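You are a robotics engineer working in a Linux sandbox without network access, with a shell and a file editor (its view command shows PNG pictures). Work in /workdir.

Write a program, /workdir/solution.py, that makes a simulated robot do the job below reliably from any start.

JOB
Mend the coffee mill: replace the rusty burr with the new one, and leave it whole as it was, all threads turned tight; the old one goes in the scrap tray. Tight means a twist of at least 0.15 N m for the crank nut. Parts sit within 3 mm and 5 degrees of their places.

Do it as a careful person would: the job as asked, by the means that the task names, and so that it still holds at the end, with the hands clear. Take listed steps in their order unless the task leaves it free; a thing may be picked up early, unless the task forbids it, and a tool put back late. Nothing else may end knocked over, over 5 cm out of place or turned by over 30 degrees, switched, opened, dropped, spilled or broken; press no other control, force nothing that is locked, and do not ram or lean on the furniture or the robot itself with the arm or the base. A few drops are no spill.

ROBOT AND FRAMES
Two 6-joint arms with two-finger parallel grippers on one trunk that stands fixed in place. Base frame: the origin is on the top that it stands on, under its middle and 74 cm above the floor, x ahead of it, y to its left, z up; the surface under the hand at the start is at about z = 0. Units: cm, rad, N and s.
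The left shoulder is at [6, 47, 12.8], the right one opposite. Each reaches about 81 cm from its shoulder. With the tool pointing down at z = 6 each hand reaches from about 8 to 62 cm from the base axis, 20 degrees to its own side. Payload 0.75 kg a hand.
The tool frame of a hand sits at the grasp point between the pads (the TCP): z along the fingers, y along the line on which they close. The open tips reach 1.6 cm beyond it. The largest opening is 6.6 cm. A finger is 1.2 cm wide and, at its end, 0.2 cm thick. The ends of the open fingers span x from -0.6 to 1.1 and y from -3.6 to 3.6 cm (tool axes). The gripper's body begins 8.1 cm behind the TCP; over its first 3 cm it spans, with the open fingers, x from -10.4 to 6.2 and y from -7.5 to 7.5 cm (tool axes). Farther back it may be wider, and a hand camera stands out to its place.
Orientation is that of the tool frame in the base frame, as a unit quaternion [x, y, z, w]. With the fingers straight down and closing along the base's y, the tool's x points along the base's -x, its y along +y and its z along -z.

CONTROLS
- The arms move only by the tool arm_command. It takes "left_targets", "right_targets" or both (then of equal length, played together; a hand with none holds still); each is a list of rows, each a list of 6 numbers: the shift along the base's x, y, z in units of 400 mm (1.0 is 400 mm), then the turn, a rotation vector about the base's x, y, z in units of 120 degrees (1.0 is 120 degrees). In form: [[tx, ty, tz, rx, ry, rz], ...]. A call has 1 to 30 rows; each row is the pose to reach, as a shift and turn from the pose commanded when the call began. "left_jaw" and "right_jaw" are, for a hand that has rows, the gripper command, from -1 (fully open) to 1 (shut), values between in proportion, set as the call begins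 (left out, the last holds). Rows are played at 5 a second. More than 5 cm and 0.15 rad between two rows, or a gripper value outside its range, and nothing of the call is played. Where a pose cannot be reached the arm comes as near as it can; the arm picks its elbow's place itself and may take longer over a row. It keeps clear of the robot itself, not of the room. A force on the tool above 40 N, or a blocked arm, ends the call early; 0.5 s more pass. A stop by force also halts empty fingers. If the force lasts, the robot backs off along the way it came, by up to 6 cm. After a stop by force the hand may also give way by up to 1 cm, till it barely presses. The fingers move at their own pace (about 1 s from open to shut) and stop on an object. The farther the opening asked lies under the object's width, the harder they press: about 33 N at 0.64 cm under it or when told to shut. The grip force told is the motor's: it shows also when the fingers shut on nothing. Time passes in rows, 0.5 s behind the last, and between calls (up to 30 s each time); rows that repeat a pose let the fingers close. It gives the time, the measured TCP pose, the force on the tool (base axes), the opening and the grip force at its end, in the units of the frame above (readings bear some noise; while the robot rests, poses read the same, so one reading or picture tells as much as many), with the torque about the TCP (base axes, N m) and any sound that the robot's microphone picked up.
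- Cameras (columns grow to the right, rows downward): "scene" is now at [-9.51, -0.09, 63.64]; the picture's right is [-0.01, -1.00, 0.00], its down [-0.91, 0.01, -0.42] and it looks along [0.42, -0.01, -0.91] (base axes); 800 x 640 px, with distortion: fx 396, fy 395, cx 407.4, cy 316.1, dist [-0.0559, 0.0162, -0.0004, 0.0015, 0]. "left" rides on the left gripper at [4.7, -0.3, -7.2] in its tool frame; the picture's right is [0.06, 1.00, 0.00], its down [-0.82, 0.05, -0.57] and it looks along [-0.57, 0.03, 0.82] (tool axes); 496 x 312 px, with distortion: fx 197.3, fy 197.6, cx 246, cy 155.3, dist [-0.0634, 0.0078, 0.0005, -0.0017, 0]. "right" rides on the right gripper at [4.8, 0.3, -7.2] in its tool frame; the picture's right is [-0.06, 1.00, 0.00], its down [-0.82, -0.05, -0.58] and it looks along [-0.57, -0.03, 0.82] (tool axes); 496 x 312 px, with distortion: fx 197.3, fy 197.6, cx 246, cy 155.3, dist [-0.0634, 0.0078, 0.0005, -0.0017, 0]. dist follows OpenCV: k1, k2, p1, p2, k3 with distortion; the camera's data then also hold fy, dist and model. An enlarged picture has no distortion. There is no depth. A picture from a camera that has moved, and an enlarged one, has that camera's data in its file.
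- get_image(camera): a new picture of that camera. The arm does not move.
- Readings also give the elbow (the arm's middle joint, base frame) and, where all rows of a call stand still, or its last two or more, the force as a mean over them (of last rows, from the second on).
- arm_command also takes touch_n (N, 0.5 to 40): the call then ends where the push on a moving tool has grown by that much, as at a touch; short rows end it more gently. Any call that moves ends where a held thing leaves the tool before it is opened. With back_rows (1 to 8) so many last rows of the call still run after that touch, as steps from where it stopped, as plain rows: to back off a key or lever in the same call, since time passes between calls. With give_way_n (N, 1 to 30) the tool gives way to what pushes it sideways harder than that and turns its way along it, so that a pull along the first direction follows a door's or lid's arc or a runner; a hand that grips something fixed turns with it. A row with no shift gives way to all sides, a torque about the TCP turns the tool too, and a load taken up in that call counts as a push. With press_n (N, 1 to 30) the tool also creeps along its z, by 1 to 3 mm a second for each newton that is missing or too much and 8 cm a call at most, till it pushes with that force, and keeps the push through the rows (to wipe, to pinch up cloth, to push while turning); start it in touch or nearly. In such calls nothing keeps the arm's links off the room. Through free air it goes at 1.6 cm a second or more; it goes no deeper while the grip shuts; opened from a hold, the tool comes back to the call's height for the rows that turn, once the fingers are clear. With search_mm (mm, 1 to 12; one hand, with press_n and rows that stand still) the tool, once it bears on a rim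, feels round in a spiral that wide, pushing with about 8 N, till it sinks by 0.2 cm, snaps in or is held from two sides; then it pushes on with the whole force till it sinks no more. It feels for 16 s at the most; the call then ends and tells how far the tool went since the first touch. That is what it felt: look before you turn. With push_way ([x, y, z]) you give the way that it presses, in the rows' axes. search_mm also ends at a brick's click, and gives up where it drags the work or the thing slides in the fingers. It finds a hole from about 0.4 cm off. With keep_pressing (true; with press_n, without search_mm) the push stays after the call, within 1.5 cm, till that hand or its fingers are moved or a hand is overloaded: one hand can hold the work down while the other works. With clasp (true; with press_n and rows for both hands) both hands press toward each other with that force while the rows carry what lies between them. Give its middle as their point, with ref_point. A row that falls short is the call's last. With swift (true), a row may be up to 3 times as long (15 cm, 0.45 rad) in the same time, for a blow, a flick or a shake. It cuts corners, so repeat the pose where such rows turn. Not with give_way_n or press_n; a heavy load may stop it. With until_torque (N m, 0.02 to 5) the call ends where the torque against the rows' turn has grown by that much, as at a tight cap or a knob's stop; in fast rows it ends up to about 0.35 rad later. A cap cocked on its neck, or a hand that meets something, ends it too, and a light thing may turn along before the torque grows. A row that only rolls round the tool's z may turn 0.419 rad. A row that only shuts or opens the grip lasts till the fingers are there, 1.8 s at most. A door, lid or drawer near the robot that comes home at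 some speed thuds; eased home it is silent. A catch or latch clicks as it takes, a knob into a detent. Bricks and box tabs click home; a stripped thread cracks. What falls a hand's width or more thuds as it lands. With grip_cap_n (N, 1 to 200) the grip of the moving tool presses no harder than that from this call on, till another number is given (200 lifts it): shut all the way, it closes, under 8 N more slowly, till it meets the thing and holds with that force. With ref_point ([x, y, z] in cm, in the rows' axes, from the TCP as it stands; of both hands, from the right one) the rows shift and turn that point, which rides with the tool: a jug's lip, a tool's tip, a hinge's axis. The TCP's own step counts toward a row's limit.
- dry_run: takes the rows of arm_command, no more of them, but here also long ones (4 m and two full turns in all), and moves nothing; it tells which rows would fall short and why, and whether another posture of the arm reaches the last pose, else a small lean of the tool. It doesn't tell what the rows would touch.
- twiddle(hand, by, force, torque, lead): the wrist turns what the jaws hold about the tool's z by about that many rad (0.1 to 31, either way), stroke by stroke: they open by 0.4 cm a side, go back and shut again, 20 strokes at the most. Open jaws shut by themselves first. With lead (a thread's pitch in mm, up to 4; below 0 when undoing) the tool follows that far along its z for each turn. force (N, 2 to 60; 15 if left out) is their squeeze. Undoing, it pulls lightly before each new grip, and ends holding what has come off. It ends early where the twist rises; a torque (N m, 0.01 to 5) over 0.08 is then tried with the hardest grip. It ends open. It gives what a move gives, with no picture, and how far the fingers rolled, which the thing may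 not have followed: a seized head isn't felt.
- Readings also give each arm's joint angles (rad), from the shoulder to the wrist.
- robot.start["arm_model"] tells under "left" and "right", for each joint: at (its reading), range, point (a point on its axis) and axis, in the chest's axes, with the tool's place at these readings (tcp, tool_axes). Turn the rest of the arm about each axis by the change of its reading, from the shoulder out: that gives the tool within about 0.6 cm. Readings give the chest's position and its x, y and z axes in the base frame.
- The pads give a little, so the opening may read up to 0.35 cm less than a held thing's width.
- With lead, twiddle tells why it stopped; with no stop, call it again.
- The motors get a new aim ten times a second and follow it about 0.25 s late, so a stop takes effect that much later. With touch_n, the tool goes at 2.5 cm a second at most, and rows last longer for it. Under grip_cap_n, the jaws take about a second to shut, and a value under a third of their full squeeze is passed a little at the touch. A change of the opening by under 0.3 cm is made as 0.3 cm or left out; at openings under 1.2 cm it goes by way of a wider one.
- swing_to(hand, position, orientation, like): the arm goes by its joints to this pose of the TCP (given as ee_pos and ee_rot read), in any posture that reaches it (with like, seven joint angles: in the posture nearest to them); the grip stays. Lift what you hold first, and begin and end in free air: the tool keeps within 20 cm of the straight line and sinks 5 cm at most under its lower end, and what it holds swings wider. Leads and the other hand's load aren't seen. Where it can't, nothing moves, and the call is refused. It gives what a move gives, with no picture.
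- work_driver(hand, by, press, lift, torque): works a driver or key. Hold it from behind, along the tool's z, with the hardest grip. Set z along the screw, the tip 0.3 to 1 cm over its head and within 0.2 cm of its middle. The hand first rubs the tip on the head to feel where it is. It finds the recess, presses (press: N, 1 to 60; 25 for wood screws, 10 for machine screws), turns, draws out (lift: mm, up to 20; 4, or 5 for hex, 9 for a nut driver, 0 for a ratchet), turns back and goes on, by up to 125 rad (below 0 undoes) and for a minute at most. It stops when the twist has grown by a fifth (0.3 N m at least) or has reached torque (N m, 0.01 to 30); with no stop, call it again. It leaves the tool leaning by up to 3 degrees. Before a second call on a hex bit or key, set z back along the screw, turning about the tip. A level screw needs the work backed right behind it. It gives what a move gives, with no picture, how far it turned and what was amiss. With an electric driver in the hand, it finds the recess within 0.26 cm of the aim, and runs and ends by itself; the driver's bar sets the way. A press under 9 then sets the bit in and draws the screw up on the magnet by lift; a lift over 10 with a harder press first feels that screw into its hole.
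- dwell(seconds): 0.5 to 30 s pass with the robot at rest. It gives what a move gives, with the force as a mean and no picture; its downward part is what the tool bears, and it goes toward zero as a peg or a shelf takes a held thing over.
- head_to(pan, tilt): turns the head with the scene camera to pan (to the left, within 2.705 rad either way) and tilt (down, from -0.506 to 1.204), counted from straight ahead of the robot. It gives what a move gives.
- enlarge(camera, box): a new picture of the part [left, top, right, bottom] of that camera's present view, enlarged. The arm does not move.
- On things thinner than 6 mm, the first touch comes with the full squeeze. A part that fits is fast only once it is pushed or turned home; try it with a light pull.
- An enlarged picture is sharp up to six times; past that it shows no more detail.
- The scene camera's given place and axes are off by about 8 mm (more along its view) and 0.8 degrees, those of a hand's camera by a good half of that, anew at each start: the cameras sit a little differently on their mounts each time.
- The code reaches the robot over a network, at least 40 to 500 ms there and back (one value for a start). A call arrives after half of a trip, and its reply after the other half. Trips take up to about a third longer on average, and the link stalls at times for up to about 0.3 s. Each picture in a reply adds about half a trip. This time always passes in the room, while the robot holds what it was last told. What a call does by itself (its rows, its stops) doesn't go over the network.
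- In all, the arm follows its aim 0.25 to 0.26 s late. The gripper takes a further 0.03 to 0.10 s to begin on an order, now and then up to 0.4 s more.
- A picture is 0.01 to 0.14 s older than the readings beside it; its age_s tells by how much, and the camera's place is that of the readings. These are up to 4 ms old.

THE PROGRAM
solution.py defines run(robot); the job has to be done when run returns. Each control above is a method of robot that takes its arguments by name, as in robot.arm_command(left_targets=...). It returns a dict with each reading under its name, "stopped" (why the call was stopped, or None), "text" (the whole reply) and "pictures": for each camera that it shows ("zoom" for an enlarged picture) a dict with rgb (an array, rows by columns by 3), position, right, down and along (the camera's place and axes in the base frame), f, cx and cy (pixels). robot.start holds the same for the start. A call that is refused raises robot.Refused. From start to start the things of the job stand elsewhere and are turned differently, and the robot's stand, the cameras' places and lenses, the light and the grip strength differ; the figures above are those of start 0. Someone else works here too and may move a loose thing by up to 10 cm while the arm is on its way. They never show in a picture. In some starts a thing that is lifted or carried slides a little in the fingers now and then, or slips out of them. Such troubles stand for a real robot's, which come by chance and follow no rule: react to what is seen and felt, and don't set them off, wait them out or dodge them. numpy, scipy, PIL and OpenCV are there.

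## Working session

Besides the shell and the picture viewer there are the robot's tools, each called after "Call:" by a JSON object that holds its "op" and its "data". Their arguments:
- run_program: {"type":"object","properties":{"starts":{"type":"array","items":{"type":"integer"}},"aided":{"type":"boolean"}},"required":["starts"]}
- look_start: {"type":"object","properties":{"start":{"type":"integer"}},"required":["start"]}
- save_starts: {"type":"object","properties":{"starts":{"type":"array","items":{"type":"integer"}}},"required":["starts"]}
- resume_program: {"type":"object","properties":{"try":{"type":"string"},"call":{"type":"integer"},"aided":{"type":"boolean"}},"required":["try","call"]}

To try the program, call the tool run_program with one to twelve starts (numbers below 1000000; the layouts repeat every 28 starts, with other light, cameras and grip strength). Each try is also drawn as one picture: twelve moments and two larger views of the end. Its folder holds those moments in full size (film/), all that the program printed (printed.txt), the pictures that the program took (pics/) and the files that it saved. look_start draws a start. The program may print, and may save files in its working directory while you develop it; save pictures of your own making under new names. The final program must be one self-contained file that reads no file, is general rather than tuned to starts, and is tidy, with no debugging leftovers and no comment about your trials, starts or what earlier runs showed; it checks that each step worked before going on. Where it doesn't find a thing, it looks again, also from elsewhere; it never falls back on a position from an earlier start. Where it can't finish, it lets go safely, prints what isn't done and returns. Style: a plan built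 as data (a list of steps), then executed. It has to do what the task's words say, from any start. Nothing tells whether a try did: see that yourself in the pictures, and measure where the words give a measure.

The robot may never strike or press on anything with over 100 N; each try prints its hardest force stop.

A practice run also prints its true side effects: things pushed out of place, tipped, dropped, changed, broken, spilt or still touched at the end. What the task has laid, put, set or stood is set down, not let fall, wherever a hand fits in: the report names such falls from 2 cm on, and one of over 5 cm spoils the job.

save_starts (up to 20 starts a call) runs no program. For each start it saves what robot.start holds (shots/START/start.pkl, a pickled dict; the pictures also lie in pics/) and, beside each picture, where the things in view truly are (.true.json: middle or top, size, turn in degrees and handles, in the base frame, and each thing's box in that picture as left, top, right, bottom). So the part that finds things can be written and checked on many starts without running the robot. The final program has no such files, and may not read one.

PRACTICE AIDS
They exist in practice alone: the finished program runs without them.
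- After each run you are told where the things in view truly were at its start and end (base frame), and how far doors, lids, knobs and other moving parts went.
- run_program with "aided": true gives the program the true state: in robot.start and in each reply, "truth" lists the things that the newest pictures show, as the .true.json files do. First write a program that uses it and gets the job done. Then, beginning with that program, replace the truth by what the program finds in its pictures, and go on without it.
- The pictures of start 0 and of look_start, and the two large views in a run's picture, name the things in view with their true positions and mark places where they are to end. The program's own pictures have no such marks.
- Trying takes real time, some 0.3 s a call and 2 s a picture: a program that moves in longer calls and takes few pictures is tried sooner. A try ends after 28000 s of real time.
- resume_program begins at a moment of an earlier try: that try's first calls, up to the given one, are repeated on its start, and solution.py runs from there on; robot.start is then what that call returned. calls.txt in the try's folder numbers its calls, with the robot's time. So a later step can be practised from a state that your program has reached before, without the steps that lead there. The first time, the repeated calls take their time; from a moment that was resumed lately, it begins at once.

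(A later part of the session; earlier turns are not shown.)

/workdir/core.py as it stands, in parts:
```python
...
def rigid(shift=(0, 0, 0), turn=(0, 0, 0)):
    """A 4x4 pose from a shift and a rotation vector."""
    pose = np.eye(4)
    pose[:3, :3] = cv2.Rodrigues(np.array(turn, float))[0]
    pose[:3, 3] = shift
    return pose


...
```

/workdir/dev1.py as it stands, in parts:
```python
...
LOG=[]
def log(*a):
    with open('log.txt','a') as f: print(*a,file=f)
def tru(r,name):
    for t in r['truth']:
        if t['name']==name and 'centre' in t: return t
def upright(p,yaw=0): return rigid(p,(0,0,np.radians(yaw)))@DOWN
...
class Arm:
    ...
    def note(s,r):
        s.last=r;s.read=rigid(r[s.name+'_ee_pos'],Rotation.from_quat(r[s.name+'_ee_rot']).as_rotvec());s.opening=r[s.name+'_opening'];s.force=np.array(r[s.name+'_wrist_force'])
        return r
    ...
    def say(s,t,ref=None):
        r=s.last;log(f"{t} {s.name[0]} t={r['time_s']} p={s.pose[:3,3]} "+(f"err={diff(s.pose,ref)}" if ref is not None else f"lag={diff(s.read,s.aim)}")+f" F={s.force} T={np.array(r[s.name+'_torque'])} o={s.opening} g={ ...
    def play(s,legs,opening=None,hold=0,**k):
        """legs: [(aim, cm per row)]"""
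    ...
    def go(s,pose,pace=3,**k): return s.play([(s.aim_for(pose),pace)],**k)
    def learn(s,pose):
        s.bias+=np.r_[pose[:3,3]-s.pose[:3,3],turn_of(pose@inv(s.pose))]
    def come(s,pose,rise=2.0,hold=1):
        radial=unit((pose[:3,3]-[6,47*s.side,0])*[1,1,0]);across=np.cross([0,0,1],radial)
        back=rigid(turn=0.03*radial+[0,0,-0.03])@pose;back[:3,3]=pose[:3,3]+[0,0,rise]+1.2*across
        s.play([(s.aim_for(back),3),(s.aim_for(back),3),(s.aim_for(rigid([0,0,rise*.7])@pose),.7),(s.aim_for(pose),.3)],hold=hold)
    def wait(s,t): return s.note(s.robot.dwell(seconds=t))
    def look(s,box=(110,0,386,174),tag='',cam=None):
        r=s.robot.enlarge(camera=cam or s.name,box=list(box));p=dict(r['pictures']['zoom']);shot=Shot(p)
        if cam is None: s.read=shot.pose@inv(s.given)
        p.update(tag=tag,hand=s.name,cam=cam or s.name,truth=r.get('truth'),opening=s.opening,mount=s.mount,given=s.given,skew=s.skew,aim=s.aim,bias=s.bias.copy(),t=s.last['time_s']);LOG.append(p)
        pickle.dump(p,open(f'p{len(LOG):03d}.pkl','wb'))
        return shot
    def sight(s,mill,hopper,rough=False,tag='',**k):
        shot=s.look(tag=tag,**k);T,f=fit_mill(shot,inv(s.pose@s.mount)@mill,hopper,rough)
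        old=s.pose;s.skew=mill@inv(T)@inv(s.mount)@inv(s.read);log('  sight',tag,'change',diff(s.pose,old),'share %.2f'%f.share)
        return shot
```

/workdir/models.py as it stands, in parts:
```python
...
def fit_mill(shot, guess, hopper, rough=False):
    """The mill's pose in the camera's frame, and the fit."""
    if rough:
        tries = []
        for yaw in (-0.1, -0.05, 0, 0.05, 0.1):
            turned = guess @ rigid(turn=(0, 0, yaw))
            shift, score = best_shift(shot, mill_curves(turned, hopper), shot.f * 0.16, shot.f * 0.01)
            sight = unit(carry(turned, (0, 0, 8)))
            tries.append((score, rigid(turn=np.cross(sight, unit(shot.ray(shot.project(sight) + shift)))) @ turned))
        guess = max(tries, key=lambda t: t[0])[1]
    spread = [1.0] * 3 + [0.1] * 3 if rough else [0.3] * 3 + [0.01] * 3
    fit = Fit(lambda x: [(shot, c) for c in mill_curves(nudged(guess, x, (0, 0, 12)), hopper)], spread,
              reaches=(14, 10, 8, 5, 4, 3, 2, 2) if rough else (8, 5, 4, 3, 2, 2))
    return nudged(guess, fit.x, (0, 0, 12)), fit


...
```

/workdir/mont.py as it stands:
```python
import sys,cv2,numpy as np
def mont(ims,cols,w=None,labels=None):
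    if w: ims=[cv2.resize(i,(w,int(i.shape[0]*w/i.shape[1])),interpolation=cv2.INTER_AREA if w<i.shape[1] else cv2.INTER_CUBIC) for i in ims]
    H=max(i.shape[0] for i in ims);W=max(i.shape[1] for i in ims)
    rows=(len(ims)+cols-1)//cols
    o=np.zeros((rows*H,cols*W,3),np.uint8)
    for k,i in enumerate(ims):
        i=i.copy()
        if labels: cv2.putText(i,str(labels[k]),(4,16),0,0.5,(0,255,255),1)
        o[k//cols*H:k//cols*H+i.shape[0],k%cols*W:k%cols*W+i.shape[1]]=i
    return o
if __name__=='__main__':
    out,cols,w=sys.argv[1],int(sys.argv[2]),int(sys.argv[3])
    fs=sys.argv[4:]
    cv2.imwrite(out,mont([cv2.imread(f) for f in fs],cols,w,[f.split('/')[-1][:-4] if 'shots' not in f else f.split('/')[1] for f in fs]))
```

```bash
cd /workdir; cut -c1-150 runs/009_start0/log.txt | sed 's/ p=\[[^]]*\]//; s/ T=.*//'; cut -c1-150 runs/009_start2/log.txt | sed 's/ p=\[[^]]*\]//; s/ T=.*//' | head -24
```

```text
  sight  change [ 0.04  0.32 -0.24  0.56 -2.17  2.75] share 0.78
  sight  change [-0.08 -0.17 -0.1  -0.03 -0.24  0.08] share 0.81
come r t=11.6 err=[-0.1  -0.05  0.08 -0.14 -0.23 -0.27] F=[1.9 7.9 5.2]
come r t=14.3 err=[-0.09 -0.02 -0.04 -0.04 -0.24  0.31] F=[1.9 8.2 4.2]
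come r t=16.9 err=[-0.05 -0.03  0.03 -0.04  0.11 -0.27] F=[1.4 7.7 4.7]
  sight  change [ 0.03 -0.01 -0.04 -0.15  0.86  0.2 ] share 0.64
seen r t=16.9 err=[-0.03 -0.01 -0.02 -0.1   0.87 -0.14] F=[1.4 7.7 4.7]
wait r t=18.4 err=[-0.02 -0.06 -0.05 -0.3   0.97 -0.18] F=[0.4 6.7 4.1]
wait r t=20.1 err=[ 0.02 -0.09 -0.05 -0.3   0.97 -0.18] F=[1.2 5.3 3.8]
wait r t=23.7 err=[ 0.   -0.1  -0.14 -0.3   0.97 -0.18] F=[-0.4  4.3  2.1]
down r t=24.8 err=[ 0.23 -0.03 -0.21 -0.18  0.28  0.17] F=[2.3 8.8 5.8]
down r t=25.8 err=[ 0.25 -0.02 -0.18 -0.06  0.28  0.17] F=[2.3 9.6 5. ]
down r t=26.9 err=[0.26 0.02 0.01 0.05 0.29 0.17] F=[2.1 8.  4.8]
down r t=28.0 err=[ 0.27 -0.    0.04  0.06  0.06  0.17] F=[3.  7.4 5. ]
down r t=29.0 err=[ 0.24 -0.03  0.06  0.06  0.06  0.17] F=[2.5 8.1 5. ]
  sight  change [-0.1  -0.   -0.01 -0.07 -0.2   0.27] share 0.64
seen r t=29.0 err=[ 0.18 -0.02  0.04  0.01 -0.15  0.39] F=[2.5 8.1 5. ]
up   r t=31.0 err=[ 0.15 -0.24 -0.47 -0.59 -0.05  0.43] F=[-3.5 -8.6 -5.8]
up   r t=32.1 err=[ 0.13 -0.24 -0.56 -0.59 -0.05  0.43] F=[-0.8 -7.  -6.4]
up   r t=33.1 err=[ 0.12 -0.16 -0.55 -0.47 -0.05  0.55] F=[-1.5 -9.1 -6.5]
  sight  change [ 0.07  0.05 -0.02 -0.05  0.36 -0.2 ] share 0.63
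seen r t=33.1 err=[ 0.19 -0.13 -0.56 -0.53  0.28  0.25] F=[-1.5 -9.1 -6.5]
come r t=36.1 err=[ 0.01  0.1  -0.07 -0.06  0.1   0.36] F=[1.4 9.2 5.6]
come r t=38.7 err=[ 0.05 -0.01 -0.32 -0.39 -0.02 -0.34] F=[ 1.4 11.6  5.5]
come r t=41.4 err=[-0.05  0.08 -0.09 -0.06  0.21  0.24] F=[ 2.2 11.5  5.5]
  sight  change [ 0.06 -0.03 -0.    0.05  0.16 -0.04] share 0.65
seen r t=41.4 err=[ 0.    0.06 -0.09  0.09  0.36  0.1 ] F=[ 2.2 11.5  5.5]
wait r t=42.8 err=[ 0.01  0.03 -0.11 -0.01  0.37  0.2 ] F=[ 1.6 11.6  4.1]
wait r t=44.5 err=[ 0.02  0.01 -0.12 -0.01  0.37  0.2 ] F=[1.3 9.8 3.5]
wait r t=48.1 err=[ 0.03 -0.02 -0.15 -0.01  0.37  0.09] F=[1.4 7.1 2.9]
down r t=49.2 err=[ 0.12 -0.03  0.15  0.   -0.09  0.09] F=[ 3.  11.3  4.6]
down r t=50.2 err=[ 0.12  0.    0.21  0.01 -0.2   0.09] F=[ 2.2 11.3  5.1]
down r t=51.3 err=[ 0.1  -0.05  0.2   0.01 -0.2   0.09] F=[ 3.8 10.1  4.8]
down r t=52.4 err=[ 0.1  -0.01  0.24  0.01 -0.2   0.09] F=[ 2.4 10.2  4.8]
down r t=53.4 err=[ 0.14 -0.06  0.22  0.01 -0.2   0.09] F=[ 1.9 10.7  4.5]
  sight  change [-0.12 -0.    0.02 -0.04 -0.59  0.25] share 0.63
seen r t=53.4 err=[ 0.02 -0.05  0.28  0.11 -0.85  0.27] F=[ 1.9 10.7  4.5]
up   r t=55.2 err=[ 0.07 -0.35 -0.45 -0.62 -0.12 -0.02] F=[-3.1 -4.6 -7.1]
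up   r t=56.5 err=[ 0.09 -0.3  -0.47 -0.62 -0.12 -0.02] F=[-0.5 -4.6 -6.9]
up   r t=57.5 err=[ 0.08 -0.27 -0.46 -0.62 -0.12 -0.02] F=[-1.6 -5.1 -6.9]
  sight  change [ 0.07 -0.01 -0.01  0.    0.36 -0.15] share 0.65
seen r t=57.5 err=[ 0.15 -0.29 -0.46 -0.42  0.19 -0.17] F=[-1.6 -5.1 -6.9]
come r t=60.5 err=[-0.02  0.02  0.15 -0.03 -0.2  -0.04] F=[ 1.5 10.6  5.6]
come r t=63.1 err=[ 0.15  0.01  0.15  0.07  0.26 -0.16] F=[ 1.8 10.1  5.4]
come r t=65.8 err=[-0.05 -0.02 -0.17 -0.15 -0.2   0.07] F=[ 2.5 11.8  5. ]
  sight  change [ 0.07  0.03  0.02  0.02  0.23 -0.07] share 0.65
seen r t=65.8 err=[ 0.01 -0.01 -0.13 -0.05 -0.05 -0.03] F=[ 2.5 11.8  5. ]
wait r t=67.2 err=[ 0.03 -0.01 -0.15 -0.13  0.03  0.01] F=[ 0.4 10.   4.7]
wait r t=68.9 err=[ 0.03 -0.03 -0.17 -0.13  0.03  0.01] F=[1.2 9.2 3. ]
wait r t=72.6 err=[ 0.05 -0.1  -0.17 -0.13  0.03  0.01] F=[1.5 6.8 2.6]
down r t=73.6 err=[ 0.08 -0.07  0.1  -0.01  0.03  0.01] F=[ 3.1 11.2  5. ]
down r t=74.7 err=[ 0.07 -0.03  0.17  0.1   0.04  0.01] F=[ 3.1 10.1  5.3]
down r t=76.0 err=[ 0.08 -0.12  0.04 -0.13  0.03  0.01] F=[ 2.8 10.6  5.9]
down r t=77.0 err=[ 0.07 -0.16 -0.02 -0.12  0.03 -0.11] F=[ 3.6 11.8  3.9]
down r t=78.1 err=[ 0.06 -0.11  0.16  0.11 -0.08 -0.11] F=[ 3.  11.   4.9]
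  sight  change [-0.09 -0.01  0.   -0.07 -0.32  0.08] share 0.61
seen r t=78.1 err=[-0.03 -0.12  0.13  0.06 -0.43 -0.01] F=[ 3.  11.   4.9]
up   r t=80.1 err=[ 0.04 -0.3  -0.62 -0.43 -0.06 -0.03] F=[-1.6 -4.1 -6.5]
up   r t=81.1 err=[ 0.03 -0.31 -0.66 -0.54 -0.06 -0.03] F=[-1.3 -4.8 -7.3]
up   r t=82.2 err=[ 0.03 -0.22 -0.47 -0.2  -0.06  0.09] F=[-1.3 -5.2 -7.2]
  sight  change [ 0.03 -0.03 -0.01  0.03  0.1  -0.07] share 0.62
seen r t=82.2 err=[ 0.06 -0.2  -0.46 -0.12  0.01 -0.07] F=[-1.3 -5.2 -7.2]
  sight  change [-0.24  0.27  0.06 -0.04  1.43  0.98] share 0.70
  sight  change [ 0.21 -0.11  0.01 -0.01  0.24  0.03] share 0.79
come l t=13.9 err=[-0.08 -0.11 -0.65  1.22 -0.62 -0.04] F=[ 3.6 -9.   4.1]
come l t=16.6 err=[ 0.12 -0.08 -0.32  0.75  0.3  -0.15] F=[  4.  -11.4   4. ]
come l t=19.3 err=[ 0.01 -0.01 -0.17  0.19 -0.17  0.21] F=[  4.7 -13.4   3.3]
  sight  change [ 0.28  0.08 -0.01 -0.24  1.16  0.  ] share 0.67
seen l t=19.3 err=[ 0.28  0.04 -0.21  0.04  1.09  0.18] F=[  4.7 -13.4   3.3]
wait l t=20.9 err=[ 0.27  0.08 -0.18 -0.05  0.99  0.21] F=[  4.  -12.    2.5]
wait l t=22.6 err=[ 0.26  0.09 -0.17 -0.05  0.99  0.21] F=[  3.6 -11.1   2.6]
wait l t=26.3 err=[ 0.22  0.11 -0.16 -0.05  0.99  0.21] F=[ 3.4 -9.   1.1]
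down l t=27.4 err=[-0.03  0.03 -0.05 -0.05  0.65  0.09] F=[  5.1 -13.6   2.6]
down l t=28.5 err=[-0.04 -0.04  0.07 -0.27  0.65  0.1 ] F=[  4.9 -12.7   4.4]
down l t=29.6 err=[-0.08  0.04 -0.01 -0.05  0.65  0.09] F=[  3.6 -10.9   2.3]
down l t=30.7 err=[-0.13  0.03  0.03 -0.16  0.65  0.1 ] F=[  4.  -12.4   2.9]
down l t=31.9 err=[-0.14  0.03  0.12 -0.27  0.53  0.1 ] F=[  3.2 -12.6   3.6]
  sight  change [-0.05 -0.01  0.04  0.21 -0.96  0.33] share 0.69
seen l t=31.9 err=[-0.17  0.01  0.14 -0.1  -0.41  0.4 ] F=[  3.2 -12.6   3.6]
up   l t=33.8 err=[-0.23  0.19 -0.32  0.27  0.03 -0.03] F=[-0.6  1.3 -6.1]
up   l t=34.9 err=[-0.18  0.15 -0.28  0.15  0.03 -0.03] F=[-0.2  1.3 -5. ]
up   l t=36.0 err=[-0.15  0.18 -0.29  0.15  0.03 -0.03] F=[ 0.2  0.7 -6.1]
  sight  change [-0.05 -0.02 -0.02  0.04 -0.01 -0.06] share 0.68
seen l t=36.0 err=[-0.19  0.14 -0.3   0.25  0.06 -0.12] F=[ 0.2  0.7 -6.1]
come l t=39.1 err=[ 0.02  0.04  0.35 -0.5   0.13 -0.08] F=[  4.3 -10.4   4.3]
come l t=41.9 err=[-0.03  0.04  0.02 -0.38 -0.21  0.03] F=[ 4.1 -9.7  4.6]
```

```bash
cd /workdir; sed -i 's/\[0.3\] \* 3 + \[0.01\] \* 3/[0.3] * 3 + [0.001] * 3/' models.py
cat >> dev1.py <<'E'
def show(A,names,tag='',box=(110,0,386,174)):
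    A.look(box,tag=tag)
    for t in LOG[-1]['truth'] or []:
        if any(n in t['name'] for n in names) and 'centre' in t: log('   TRUTH',t['name'],t['centre'],t['size'],'yaw',t['yaw'],'tilt',t['tilt'],t['foot_top_z'])
def setup(robot):
    m=np.array(tru(robot.start,'coffee mill')['centre'])*[1,1,0];mill=rigid(m)
    R=Arm(robot,'right');L=Arm(robot,'left')
    A,B=(L,R) if m[1]>1 else (R,L)
    B.go(upright(m+[8,32*B.side,28]));A.go(upright(m+[-3,0,25]))
    A.wait(1);A.sight(mill,True,True)
    A.go(upright(m+[-3.5,0,22]));A.wait(1);A.sight(mill,True,True)
    return m,mill,A,B
def above(A,P,n=2):
    for i in range(n):
        A.come(P);A.learn(P)
    A.come(P);A.say('above',P)
E
cat core.py models.py dev1.py - > solution.py <<'E'
def run(robot):
    m,mill,A,B=setup(robot)
    A.go(upright(m+[0,0,22]),opening=3.6);A.wait(1);A.sight(mill,True)
    above(A,upright(m+[0,0,20]))
    P=upright(m+[0,0,17.8]);A.go(P,.3);A.say('at',P)
    show(A,['nut'],'at nut')
    A.go(P,opening=0,hold=4,grip_cap_n=15);A.say('grip',P)
    show(A,['nut'],'grip nut')
    for i in range(6):
        r=A.note(robot.twiddle(hand=A.name,by=-6.28,force=25,lead=-2));A.say('tw',P);log([l for l in r['text'].split('\n') if not l.startswith(('left_','right_','chest','head'))])
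        show(A,['nut','crank','mill'],'tw')
        if A.opening<2.7: break
E
```

```text
(no output)
```

Call:
{"op": "run_program", "data": {"starts": [0], "aided": true}}

```text
start 0: the program ran to its end; ended at 96 s after 21 calls; force stops 0; side effects: none; picture: runs/010_start0/film.png
truly, at the start (base frame, cm): coffee mill middle [14.5, -5.0, 8.6], turned 90.0 degrees; new burr middle [22.8, -38.3, 1.9], turned 80.0 degrees; bean hopper middle [14.5, -5.0, 10.1], turned 90.0 degrees; setting ring middle [14.5, -5.0, 14.0], turned 90.0 degrees; mill crank middle [14.5, -2.8, 16.0], turned 90.0 degrees; crank nut middle [14.5, -5.0, 16.7], turned 90.0 degrees; rusty burr middle [14.5, -5.0, 8.8], turned 90.0 degrees; scrap tray top [25.3, 27.7, 0.4], turned 75.0 degrees; scrap tray middle [25.3, 27.7, 1.3], turned 75.0 degrees; spares tray middle [25.5, -38.5, 0.8], turned 99.0 degrees
truly, at the end (base frame, cm): coffee mill middle [14.5, -5.0, 8.6], turned 90.0 degrees; new burr middle [22.8, -38.3, 1.9], turned 80.0 degrees; bean hopper middle [14.5, -5.0, 10.1], turned 90.0 degrees; setting ring middle [14.5, -5.0, 14.0], turned 90.0 degrees; mill crank middle [14.5, -2.7, 16.0], turned 90.0 degrees; crank nut middle [14.5, -5.0, 16.9], turned 52.0 degrees; rusty burr middle [14.5, -5.0, 8.8], turned 90.0 degrees; scrap tray top [25.3, 27.7, 0.4], turned 75.0 degrees; scrap tray middle [25.3, 27.7, 1.3], turned 75.0 degrees; spares tray middle [25.5, -38.5, 0.8], turned 99.0 degrees; coffee mill leaflet middle [-24.7, -13.0, 13.3], turned 88.0 degrees
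```

```bash
cd /workdir; cat > pm.py <<'E'
import sys,pickle,glob,cv2
from mont import mont
run=sorted(glob.glob(f'runs/{sys.argv[1]}*'))[-1];fs=sorted(glob.glob(run+'/p[0-9]*.pkl'))
idx=eval(sys.argv[2]) if len(sys.argv)>2 else range(1,len(fs)+1)
P=[(i,pickle.load(open(f'{run}/p{i:03d}.pkl','rb'))) for i in idx if i<=len(fs)]
w=int(sys.argv[4]) if len(sys.argv)>4 else 496
cv2.imwrite('v/a.png',mont([p['rgb'][...,::-1] for i,p in P],int(sys.argv[3]) if len(sys.argv)>3 else 4,w,[f"{i} {p['tag']}" for i,p in P]))
E
cut -c1-330 runs/010_start0/log.txt; python3 pm.py 010 'range(4,12)'
```

```text
  sight  change [ 0.04  0.32 -0.24  0.56 -2.17  2.75] share 0.78
  sight  change [-0.11  0.02  0.02  0.08  0.09  0.22] share 0.75
  sight  change [ 0.04 -0.24 -0.12 -0.02  0.01  0.01] share 0.73
above r t=20.2 p=[14.58 -4.99 20.31] err=[ 0.08  0.01  0.31  0.28 -0.24  0.23] F=[0.7 6.  5.8] T=[-0.26  0.1   0.  ] o=3.61 g=0.1 
at r t=22.5 p=[14.62 -5.02 18.16] err=[ 0.12 -0.02  0.36  0.28 -0.36  0.34] F=[0.8 5.4 4.8] T=[-0.24  0.13  0.01] o=3.61 g=0.1 
   TRUTH crank nut [14.5, -5.0, 16.7] [2.6, 2.6, 1.7] yaw 90.0 tilt 0 [15.9, 17.6]
grip r t=24.9 p=[14.63 -5.05 18.09] err=[ 0.13 -0.05  0.29  0.17 -0.36  0.34] F=[ 1.9  5.2 12.3] T=[-0.35  0.02  0.  ] o=2.53 g=12.9 
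   TRUTH crank nut [14.5, -5.0, 16.7] [2.6, 2.6, 1.7] yaw 90.0 tilt 0 [15.9, 17.6]
tw r t=91.3 p=[14.75 -5.24 23.15] err=[   0.25   -0.24    5.35   -0.52   -0.83 -109.31] F=[-1.2 -9.7 -7.7] T=[ 0.3  -0.01 -0.03] o=6.6 g=0.0 the force on the tool changed by as much as was asked; the commanded pose is now the measured one
['time_s: 91.3', 'stopped: the force on the tool changed by as much as was asked; the commanded pose is now the measured one', 'fingers rolled: -5.515', 'strokes: 4']
   TRUTH coffee mill [14.5, -5.0, 8.6] [13.2, 13.2, 17.1] yaw 90.0 tilt 0 [0.0, 17.1]
   TRUTH mill crank [14.5, -2.7, 16.0] [6.9, 2.4, 3.1] yaw 90.0 tilt 4 [14.2, 17.7]
   TRUTH crank nut [14.5, -5.0, 16.9] [2.6, 2.6, 1.7] yaw 52.0 tilt 0 [16.0, 17.7]
   TRUTH coffee mill leaflet [-24.7, -13.0, 13.3] [42.0, 19.3, 26.5] yaw 88.0 tilt 0 [0.0, 26.5]
tw r t=95.7 p=[14.74 -5.25 23.22] err=[   0.24   -0.25    5.42   -0.4    -0.56 -109.21] F=[-0.7 -0.9 -1. ] T=[-0.11  0.1   0.02] o=0.0 g=0.1 the jaws are shut, and hold nothing
['time_s: 95.7', 'fingers rolled: 0.0', 'strokes: 0', 'stopped: the jaws are shut, and hold nothing']
   TRUTH coffee mill [14.5, -5.0, 8.6] [13.2, 13.2, 17.1] yaw 90.0 tilt 0 [0.0, 17.1]
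   TRUTH mill crank [14.5, -2.7, 16.0] [6.9, 2.4, 3.1] yaw 90.0 tilt 4 [14.2, 17.7]
   TRUTH crank nut [14.5, -5.0, 16.9] [2.6, 2.6, 1.7] yaw 52.0 tilt 0 [16.0, 17.7]
   TRUTH coffee mill leaflet [-24.7, -13.0, 13.3] [42.0, 19.3, 26.5] yaw 88.0 tilt 0 [0.0, 26.5]
```

View /workdir/v/a.png

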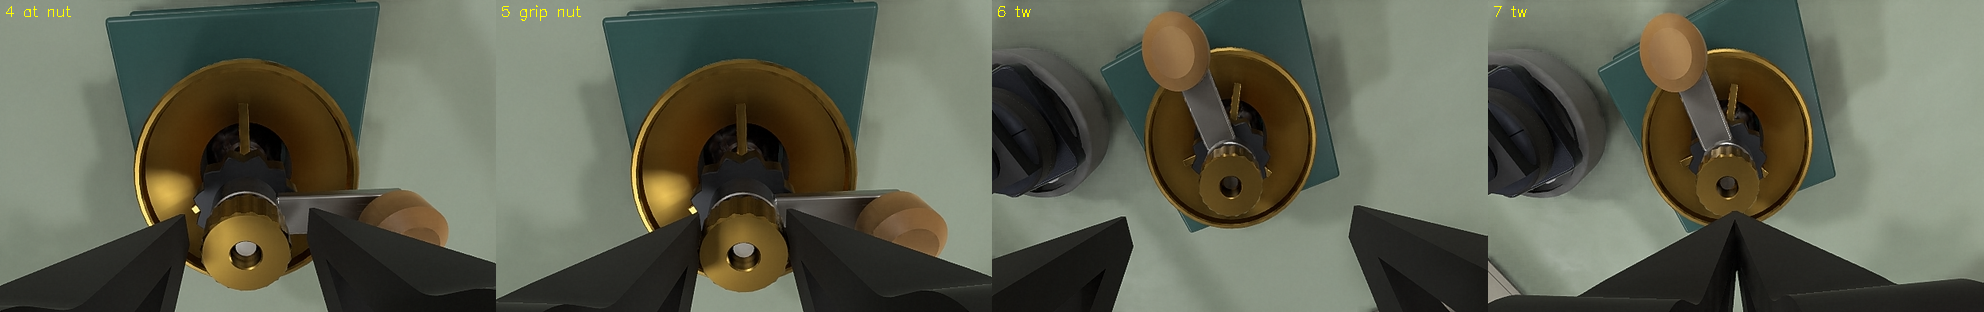

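```bash
cd /workdir; cat >> dev1.py <<'E'
def txt(r): return [l for l in r['text'].split('\n') if not l.startswith(('left_','right_','chest','head','time_s'))]
def roll(A,deg,rise=0,pace=.3,hold=1,**k):
    """turn about the tool's own axis, anticlockwise from above"""
    n=int(np.ceil(abs(np.radians(deg))/pace));ax=-A.aim[:3,2]
    rows=[np.r_[0,0,rise/40*i/n,ax*deg/120*i/n].tolist() for i in range(1,n+1)];rows+=rows[-1:]*hold
    r=A.note(A.robot.arm_command(**{A.name+'_targets':rows},**k))
    A.aim=rigid([0,0,rise])@A.aim@rigid(turn=(0,0,-np.radians(deg)))
    if r['stopped']:A.aim=A.read.copy()
    return r
def grip(A,o,hold=3,**k): return A.play([(A.aim,1)],opening=o,hold=hold,**k)
E
cat core.py models.py dev1.py - > solution.py <<'E'
def run(robot):
    m,mill,A,B=setup(robot)
    A.go(upright(m+[0,0,22]),opening=3.6);A.wait(1);A.sight(mill,True)
    for y in (-60,30,120,180):
        A.go(upright(m+[0,0,23],y));A.wait(1);A.sight(mill,True,True,tag=f'yaw{y}')
    A.go(upright(m+[0,0,22],60));A.go(upright(m+[0,0,22]));A.wait(1);A.sight(mill,True)
    above(A,upright(m+[0,0,20],-60))
    P=upright(m+[0,0,17.9],-60);A.go(P,.3);A.say('at',P)
    for i in range(14):
        grip(A,0,grip_cap_n=25);A.say('grip',P)
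        r=roll(A,240,.1);A.say('turn',P);log(txt(r))
        show(A,['nut'],'tw')
        grip(A,3.6);roll(A,-240,0,.4);A.say('back',P)
        show(A,['nut'],'tw')
E
```

```text
(no output)
```

Call:
{"op": "run_program", "data": {"starts": [0], "aided": true}}

```text
start 0: the program ran to its end; ended at 207 s after 114 calls; force stops 0; side effects: burr nut on the floor; picture: runs/011_start0/film.png
truly, at the start (base frame, cm): coffee mill middle [14.5, -5.0, 8.6], turned 90.0 degrees; new burr middle [22.8, -38.3, 1.9], turned 80.0 degrees; bean hopper middle [14.5, -5.0, 10.1], turned 90.0 degrees; setting ring middle [14.5, -5.0, 14.0], turned 90.0 degrees; mill crank middle [14.5, -2.8, 16.0], turned 90.0 degrees; crank nut middle [14.5, -5.0, 16.7], turned 90.0 degrees; rusty burr middle [14.5, -5.0, 8.8], turned 90.0 degrees; scrap tray top [25.3, 27.7, 0.4], turned 75.0 degrees; scrap tray middle [25.3, 27.7, 1.3], turned 75.0 degrees; spares tray middle [25.5, -38.5, 0.8], turned 99.0 degrees
truly, at the end (base frame, cm): coffee mill middle [14.0, -5.6, 8.6], turned 96.0 degrees; new burr middle [22.8, -38.3, 1.9], turned 80.0 degrees; bean hopper middle [14.0, -5.6, 10.1], turned 96.0 degrees; setting ring middle [14.0, -5.6, 14.0], turned 96.0 degrees; mill crank middle [13.8, -3.3, 15.9], turned 96.0 degrees; crank nut middle [139.7, -2.0, -73.1], turned 22.0 degrees; rusty burr middle [14.0, -5.6, 8.8], turned 96.0 degrees; scrap tray top [25.3, 27.7, 0.4], turned 75.0 degrees; scrap tray middle [25.3, 27.7, 1.3], turned 75.0 degrees; spares tray middle [25.5, -38.5, 0.8], turned 99.0 degrees; coffee mill leaflet middle [-24.7, -13.0, 13.3], turned 88.0 degrees
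```

```bash
cd /workdir; cut -c1-230 runs/011_start0/log.txt | sed 's/ p=\[[^]]*\]//; s/  */ /g' | grep -v "^\['right joints"
```

```text
 sight change [ 0.02 0.34 -0.27 0.6 -2.27 2.79] share 0.79
 sight change [ 0.04 0. 0.07 -0.01 0.53 0.1 ] share 0.72
 sight change [-0.05 -0.19 -0.11 -0.02 0. 0.01] share 0.71
 sight yaw-60 change [ 0.1 0.21 0.02 -0.75 -0.4 -0.12] share 0.86
 sight yaw30 change [-0.16 -0.23 -0.03 0.68 0.12 0.13] share 0.83
 sight yaw120 change [ 0.08 0.12 0.04 -0.78 0.08 -0.07] share 0.83
 sight yaw180 change [-0.01 -0. -0.01 -0.11 -0.35 0.13] share 0.77
 sight change [-0.11 0.14 0.01 0.05 0. -0.01] share 0.57
above r t=50.7 err=[ 0.03 0.02 -0.04 0.16 0.23 -0.37] F=[ 2.8 14.8 4.3] T=[-0.3 0.11 0. ] o=3.61 g=0.1 
at r t=52.8 err=[ 0.11 0.06 0.25 0.73 0.06 -0.52] F=[ 3.1 11.6 4.2] T=[-0.26 0.12 0. ] o=3.61 g=0.0 
grip r t=54.6 err=[ 0.18 0.09 0.22 0.77 -0.1 -0.36] F=[ 2.8 10. 3.4] T=[-0.25 -0.03 -0.06] o=2.4 g=22.2 
turn r t=58.3 err=[ 0.29 -0.21 0.48 -1.48 1.14 -120.8 ] F=[ -1.9 -9.7 -12.1] T=[ 0.31 0.06 -0.05] o=2.33 g=20.3 
["right joints allow a turn about the tool's z of: [4.712, -1.222]"]
 TRUTH crank nut [14.5, -5.3, 16.9] [2.6, 2.6, 1.7] yaw -25.0 tilt 1 [16.1, 17.8]
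back r t=63.4 err=[ 0.14 -0.23 0.08 0.2 0.08 0.04] F=[-0.3 -2.5 -4.8] T=[0.08 0. 0. ] o=3.63 g=0.1 
 TRUTH crank nut [14.5, -5.0, 16.8] [2.6, 2.6, 1.7] yaw -24.0 tilt 0 [16.0, 17.7]
grip r t=65.7 err=[ 0.37 -0.23 0.13 0.24 -0.34 -0.21] F=[ 0.3 -5.3 -6.5] T=[ 0.22 -0.12 0.01] o=2.35 g=20.2 
turn r t=69.4 err=[ -0.16 -0.31 0.36 -1.92 1.2 -120.12] F=[ -0.6 -4.8 -10.3] T=[ 0.09 0.1 -0.04] o=2.35 g=20.4 
["right joints allow a turn about the tool's z of: [4.712, -1.222]"]
 TRUTH crank nut [14.5, -5.4, 17.0] [2.6, 2.6, 1.7] yaw -158.0 tilt 1 [16.2, 17.9]
back r t=74.3 err=[ 0.17 -0.31 0.2 0.3 0.02 0.14] F=[ 0.9 0.9 -3. ] T=[0. 0.07 0.03] o=3.54 g=0.0 
 TRUTH crank nut [14.5, -5.0, 16.9] [2.6, 2.6, 1.7] yaw 175.0 tilt 0 [16.0, 17.7]
grip r t=76.6 err=[ 0.4 -0.29 0.25 0.35 -0.39 -0.21] F=[ 1.2 -0.1 -1.7] T=[ 0.04 -0.07 0.04] o=2.46 g=22.9 
turn r t=80.8 err=[ 0.01 -0.26 0.47 -2.05 0.97 -120.47] F=[ -2.4 -7. -13.8] T=[ 0.29 0.15 -0.03] o=2.33 g=25.8 
["right joints allow a turn about the tool's z of: [4.712, -1.222]"]
 TRUTH crank nut [14.5, -5.4, 17.1] [2.6, 2.6, 1.7] yaw 67.0 tilt 1 [16.2, 18.0]
back r t=85.8 err=[ 0.11 -0.24 0.28 0.3 0.02 0.05] F=[-0.5 -3.6 -5.6] T=[0.14 0. 0.01] o=3.63 g=0.1 
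 TRUTH crank nut [14.5, -5.0, 17.0] [2.6, 2.6, 1.7] yaw 67.0 tilt 0 [16.1, 17.8]
grip r t=87.9 err=[ 0.36 -0.24 0.35 0.29 -0.49 -0.21] F=[ 0.5 -4.8 -4.5] T=[ 0.24 -0.07 0.05] o=2.35 g=20.1 
turn r t=91.5 err=[ -0.18 -0.24 0.57 -2.12 0.84 -120.12] F=[ -4.5 -11.2 -15.2] T=[ 0.37 -0.05 -0.07] o=2.35 g=20.4 
["right joints allow a turn about the tool's z of: [4.712, -1.222]"]
 TRUTH crank nut [14.5, -5.4, 17.2] [2.6, 2.6, 1.7] yaw -68.0 tilt 1 [16.3, 18.1]
back r t=96.6 err=[ 0.07 -0.27 0.42 0.3 0.02 0.14] F=[-0.2 -5.5 -6.3] T=[0.3 0.02 0.02] o=3.54 g=0.0 
 TRUTH crank nut [14.5, -5.0, 17.1] [2.6, 2.6, 1.7] yaw -68.0 tilt 0 [16.2, 17.9]
grip r t=98.9 err=[ 0.35 -0.25 0.51 0.34 -0.39 -0.11] F=[ 0.5 -4.3 -1.6] T=[ 0.14 -0.07 0.04] o=2.42 g=22.2 
turn r t=102.6 err=[ -0.22 -0.28 0.73 -2.04 1.27 -120. ] F=[ -3.1 -9.6 -13.4] T=[ 0.23 0.12 -0.08] o=2.35 g=20.0 
["right joints allow a turn about the tool's z of: [4.712, -1.222]"]
 TRUTH crank nut [14.4, -5.4, 17.2] [2.6, 2.6, 1.7] yaw 157.0 tilt 1 [16.4, 18.1]
back r t=107.6 err=[ 0.15 -0.33 0.52 0.2 0.08 0.04] F=[-0.8 -4.1 -5.4] T=[ 0.12 -0.04 0.02] o=3.54 g=0.1 
 TRUTH crank nut [14.4, -5.1, 17.1] [2.6, 2.6, 1.7] yaw 157.0 tilt 0 [16.3, 18.0]
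grip r t=109.8 err=[ 0.29 -0.33 0.54 0.3 -0.23 -0.21] F=[-1.4 -5.8 -3.5] T=[ 0.16 -0.1 0.02] o=2.44 g=22.7 
turn r t=113.5 err=[ -0.51 -0.57 0.7 -3.19 0.31 -120.01] F=[ -6.5 -14.5 -11.9] T=[ 0.13 0.25 -0.07] o=2.35 g=19.4 
["right joints allow a turn about the tool's z of: [4.712, -1.222]"]
 TRUTH crank nut [14.1, -5.7, 17.2] [2.6, 2.6, 1.7] yaw 22.0 tilt 0 [16.4, 18.1]
back r t=118.4 err=[ 0.13 -0.31 0.52 0.05 0.03 0.04] F=[ 0. -2.5 -4.5] T=[0.09 0.05 0.01] o=3.54 g=0.0 
 TRUTH crank nut [14.1, -5.8, 17.2] [2.6, 2.6, 1.7] yaw -26.0 tilt 0 [16.3, 18.0]
grip r t=120.8 err=[-0.39 -0.32 0.56 -0.04 0.6 0.39] F=[-2. 3.3 -0.2] T=[-0.33 0.12 0. ] o=2.33 g=22.6 
turn r t=124.5 err=[ 0.21 -0.61 0.7 -2.27 -0.02 -120.59] F=[ -3.5 -18.3 -10.5] T=[ 0.18 0.09 -0.07] o=2.33 g=22.7 
["right joints allow a turn about the tool's z of: [4.712, -1.222]"]
 TRUTH crank nut [14.1, -5.8, 17.3] [2.6, 2.6, 1.7] yaw -161.0 tilt 0 [16.4, 18.1]
back r t=129.4 err=[ 0.14 -0.3 0.74 0.3 0.02 0.14] F=[-0.6 -6.4 -6.1] T=[0.3 0.06 0.03] o=3.63 g=0.1 
 TRUTH crank nut [14.1, -5.8, 17.3] [2.6, 2.6, 1.7] yaw 168.0 tilt 0 [16.4, 18.1]
grip r t=131.7 err=[-0.47 -0.28 0.79 0.21 0.59 0.55] F=[-4.9 -7.7 -4.6] T=[0.11 0.05 0.02] o=2.33 g=21.0 
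turn r t=135.3 err=[ 0.48 -0.52 0.95 -1.7 0.16 -120.94] F=[ -0.4 -12.6 -12.9] T=[ 0.12 0.01 -0.07] o=2.27 g=19.0 
["right joints allow a turn about the tool's z of: [4.712, -1.222]"]
 TRUTH crank nut [14.0, -5.7, 17.3] [2.6, 2.6, 1.7] yaw 30.0 tilt 0 [16.5, 18.2]
back r t=140.3 err=[ 0.08 -0.32 0.9 0.19 -0.18 0.04] F=[-0.4 -6.8 -5.9] T=[ 0.21 0.01 -0.01] o=3.56 g=0.0 
 TRUTH crank nut [14.0, -5.7, 17.3] [2.6, 2.6, 1.7] yaw -14.0 tilt 0 [16.5, 18.2]
grip r t=142.4 err=[-0.52 -0.26 0.93 0.21 0.59 0.3 ] F=[-3.3 -2.7 -0.1] T=[0.06 0.13 0.01] o=2.33 g=22.6 
turn r t=146.0 err=[ 0.13 -0.54 1.04 -2.14 0.22 -120.48] F=[ -2.1 -15.1 -15.1] T=[ 0.32 0.03 -0.08] o=2.33 g=21.5 
["right joints allow a turn about the tool's z of: [4.712, -1.222]"]
 TRUTH crank nut [14.0, -5.7, 17.4] [2.6, 2.6, 1.7] yaw -161.0 tilt 0 [16.6, 18.3]
back r t=151.0 err=[ 0.07 -0.22 0.86 0.4 -0.03 0.05] F=[-0.5 -5.4 -5.5] T=[0.19 0.01 0.05] o=3.63 g=0.0 
 TRUTH crank nut [14.0, -5.7, 17.4] [2.6, 2.6, 1.7] yaw 161.0 tilt 0 [16.5, 18.2]
grip r t=153.1 err=[-0.53 -0.24 0.93 0.06 0.55 0.39] F=[ -5.4 -11.4 -8.8] T=[0.32 0.05 0.05] o=2.33 g=21.5 
turn r t=156.7 err=[ 0.08 -0.52 1.07 -2.26 0.29 -120.36] F=[ -2.9 -17.6 -15.3] T=[ 0.35 0.08 -0.08] o=2.33 g=21.9 
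["right joints allow a turn about the tool's z of: [4.712, -1.222]"]
 TRUTH crank nut [14.0, -5.6, 17.5] [2.6, 2.6, 1.7] yaw 20.0 tilt 0 [16.6, 18.3]
back r t=161.7 err=[ 0.11 -0.26 0.9 0.3 0.02 0.14] F=[-0.3 -5.1 -6.5] T=[ 0.28 -0.14 0.05] o=3.63 g=0.1 
 TRUTH crank nut [14.0, -5.6, 17.5] [2.6, 2.6, 1.7] yaw 4.0 tilt 0 [16.6, 18.3]
grip r t=164.0 err=[-0.4 -0.33 0.97 -0.09 0.5 0.13] F=[-1.9 -2.6 0. ] T=[-0.13 0.14 0.03] o=2.33 g=23.0 
turn r t=167.6 err=[ 0.09 -0.34 1.92 -1.17 1.43 -120.34] F=[ -2.8 -14. -6.5] T=[ 0.25 -0.01 -0.06] o=2.33 g=22.2 
["right joints allow a turn about the tool's z of: [4.712, -1.222]"]
 TRUTH crank nut [14.3, -5.4, 18.3] [2.6, 2.6, 1.7] yaw -114.0 tilt 2 [17.4, 19.2]
back r t=172.6 err=[ 0.2 -0.24 1.22 0.76 -0.09 -0. ] F=[ 0.8 -1.1 -3. ] T=[0.21 0. 0.02] o=3.63 g=0.1 
 TRUTH crank nut [139.7, -2.0, -73.1] [2.6, 2.6, 1.7] yaw 22.0 tilt 180 [-74.0, -72.3]
grip r t=175.3 err=[ 0.11 -0.23 1.34 0.66 -0.04 -0.1 ] F=[-0.9 -6.8 -6.2] T=[0.27 0.02 0.01] o=0.0 g=25.9 
turn r t=178.9 err=[ 0.01 -0.37 1.94 -1.29 1.5 -120.45] F=[-1.3 -7.8 -2.5] T=[ 0. 0.04 -0.05] o=0.0 g=26.1 
["right joints allow a turn about the tool's z of: [4.712, -1.222]"]
 TRUTH crank nut [139.7, -2.0, -73.1] [2.6, 2.6, 1.7] yaw 22.0 tilt 180 [-74.0, -72.3]
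back r t=184.2 err=[-0.04 -0.29 1.34 0.46 0.07 0.15] F=[-0.9 -8.1 -7.4] T=[0.25 0.02 0.03] o=3.61 g=0.0 
 TRUTH crank nut [139.7, -2.0, -73.1] [2.6, 2.6, 1.7] yaw 22.0 tilt 180 [-74.0, -72.3]
grip r t=186.8 err=[-0.07 -0.2 1.39 0.76 -0.1 -0.1 ] F=[1. 5. 1.5] T=[-0.26 0.14 0.01] o=0.0 g=23.2 
turn r t=190.4 err=[ 0.03 -0.36 2.21 -1.29 1.49 -120.22] F=[-1.3 -6.9 -2.8] T=[-0.07 0.07 -0.02] o=0.0 g=23.3 
["right joints allow a turn about the tool's z of: [4.712, -1.222]"]
 TRUTH crank nut [139.7, -2.0, -73.1] [2.6, 2.6, 1.7] yaw 22.0 tilt 180 [-74.0, -72.3]
back r t=195.6 err=[ 0.08 -0.24 1.55 0.81 0.01 0.15] F=[-1.6 -7.3 -7.1] T=[ 0.28 -0.02 0.02] o=3.61 g=0.1 
 TRUTH crank nut [139.7, -2.0, -73.1] [2.6, 2.6, 1.7] yaw 22.0 tilt 180 [-74.0, -72.3]
grip r t=198.2 err=[ 0.03 -0.21 1.83 0.66 -0.04 -0.1 ] F=[-0.6 -6.9 -3.3] T=[0.05 0.06 0.01] o=0.0 g=0.2 
turn r t=201.9 err=[ 0. -0.33 2.27 -1.34 1.68 -120.34] F=[ -2.8 -12.6 -6.3] T=[ 0.29 -0.05 -0.04] o=0.0 g=0.0 
["right joints allow a turn about the tool's z of: [4.712, -1.222]"]
 TRUTH crank nut [139.7, -2.0, -73.1] [2.6, 2.6, 1.7] yaw 22.0 tilt 180 [-74.0, -72.3]
back r t=207.0 err=[ 0. -0.22 1.64 0.7 -0.2 0.15] F=[-0.3 -1. -2.4] T=[-0.13 0.04 0.04] o=3.61 g=0.1 
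 TRUTH crank nut [139.7, -2.0, -73.1] [2.6, 2.6, 1.7] yaw 22.0 tilt 180 [-74.0, -72.3]
```

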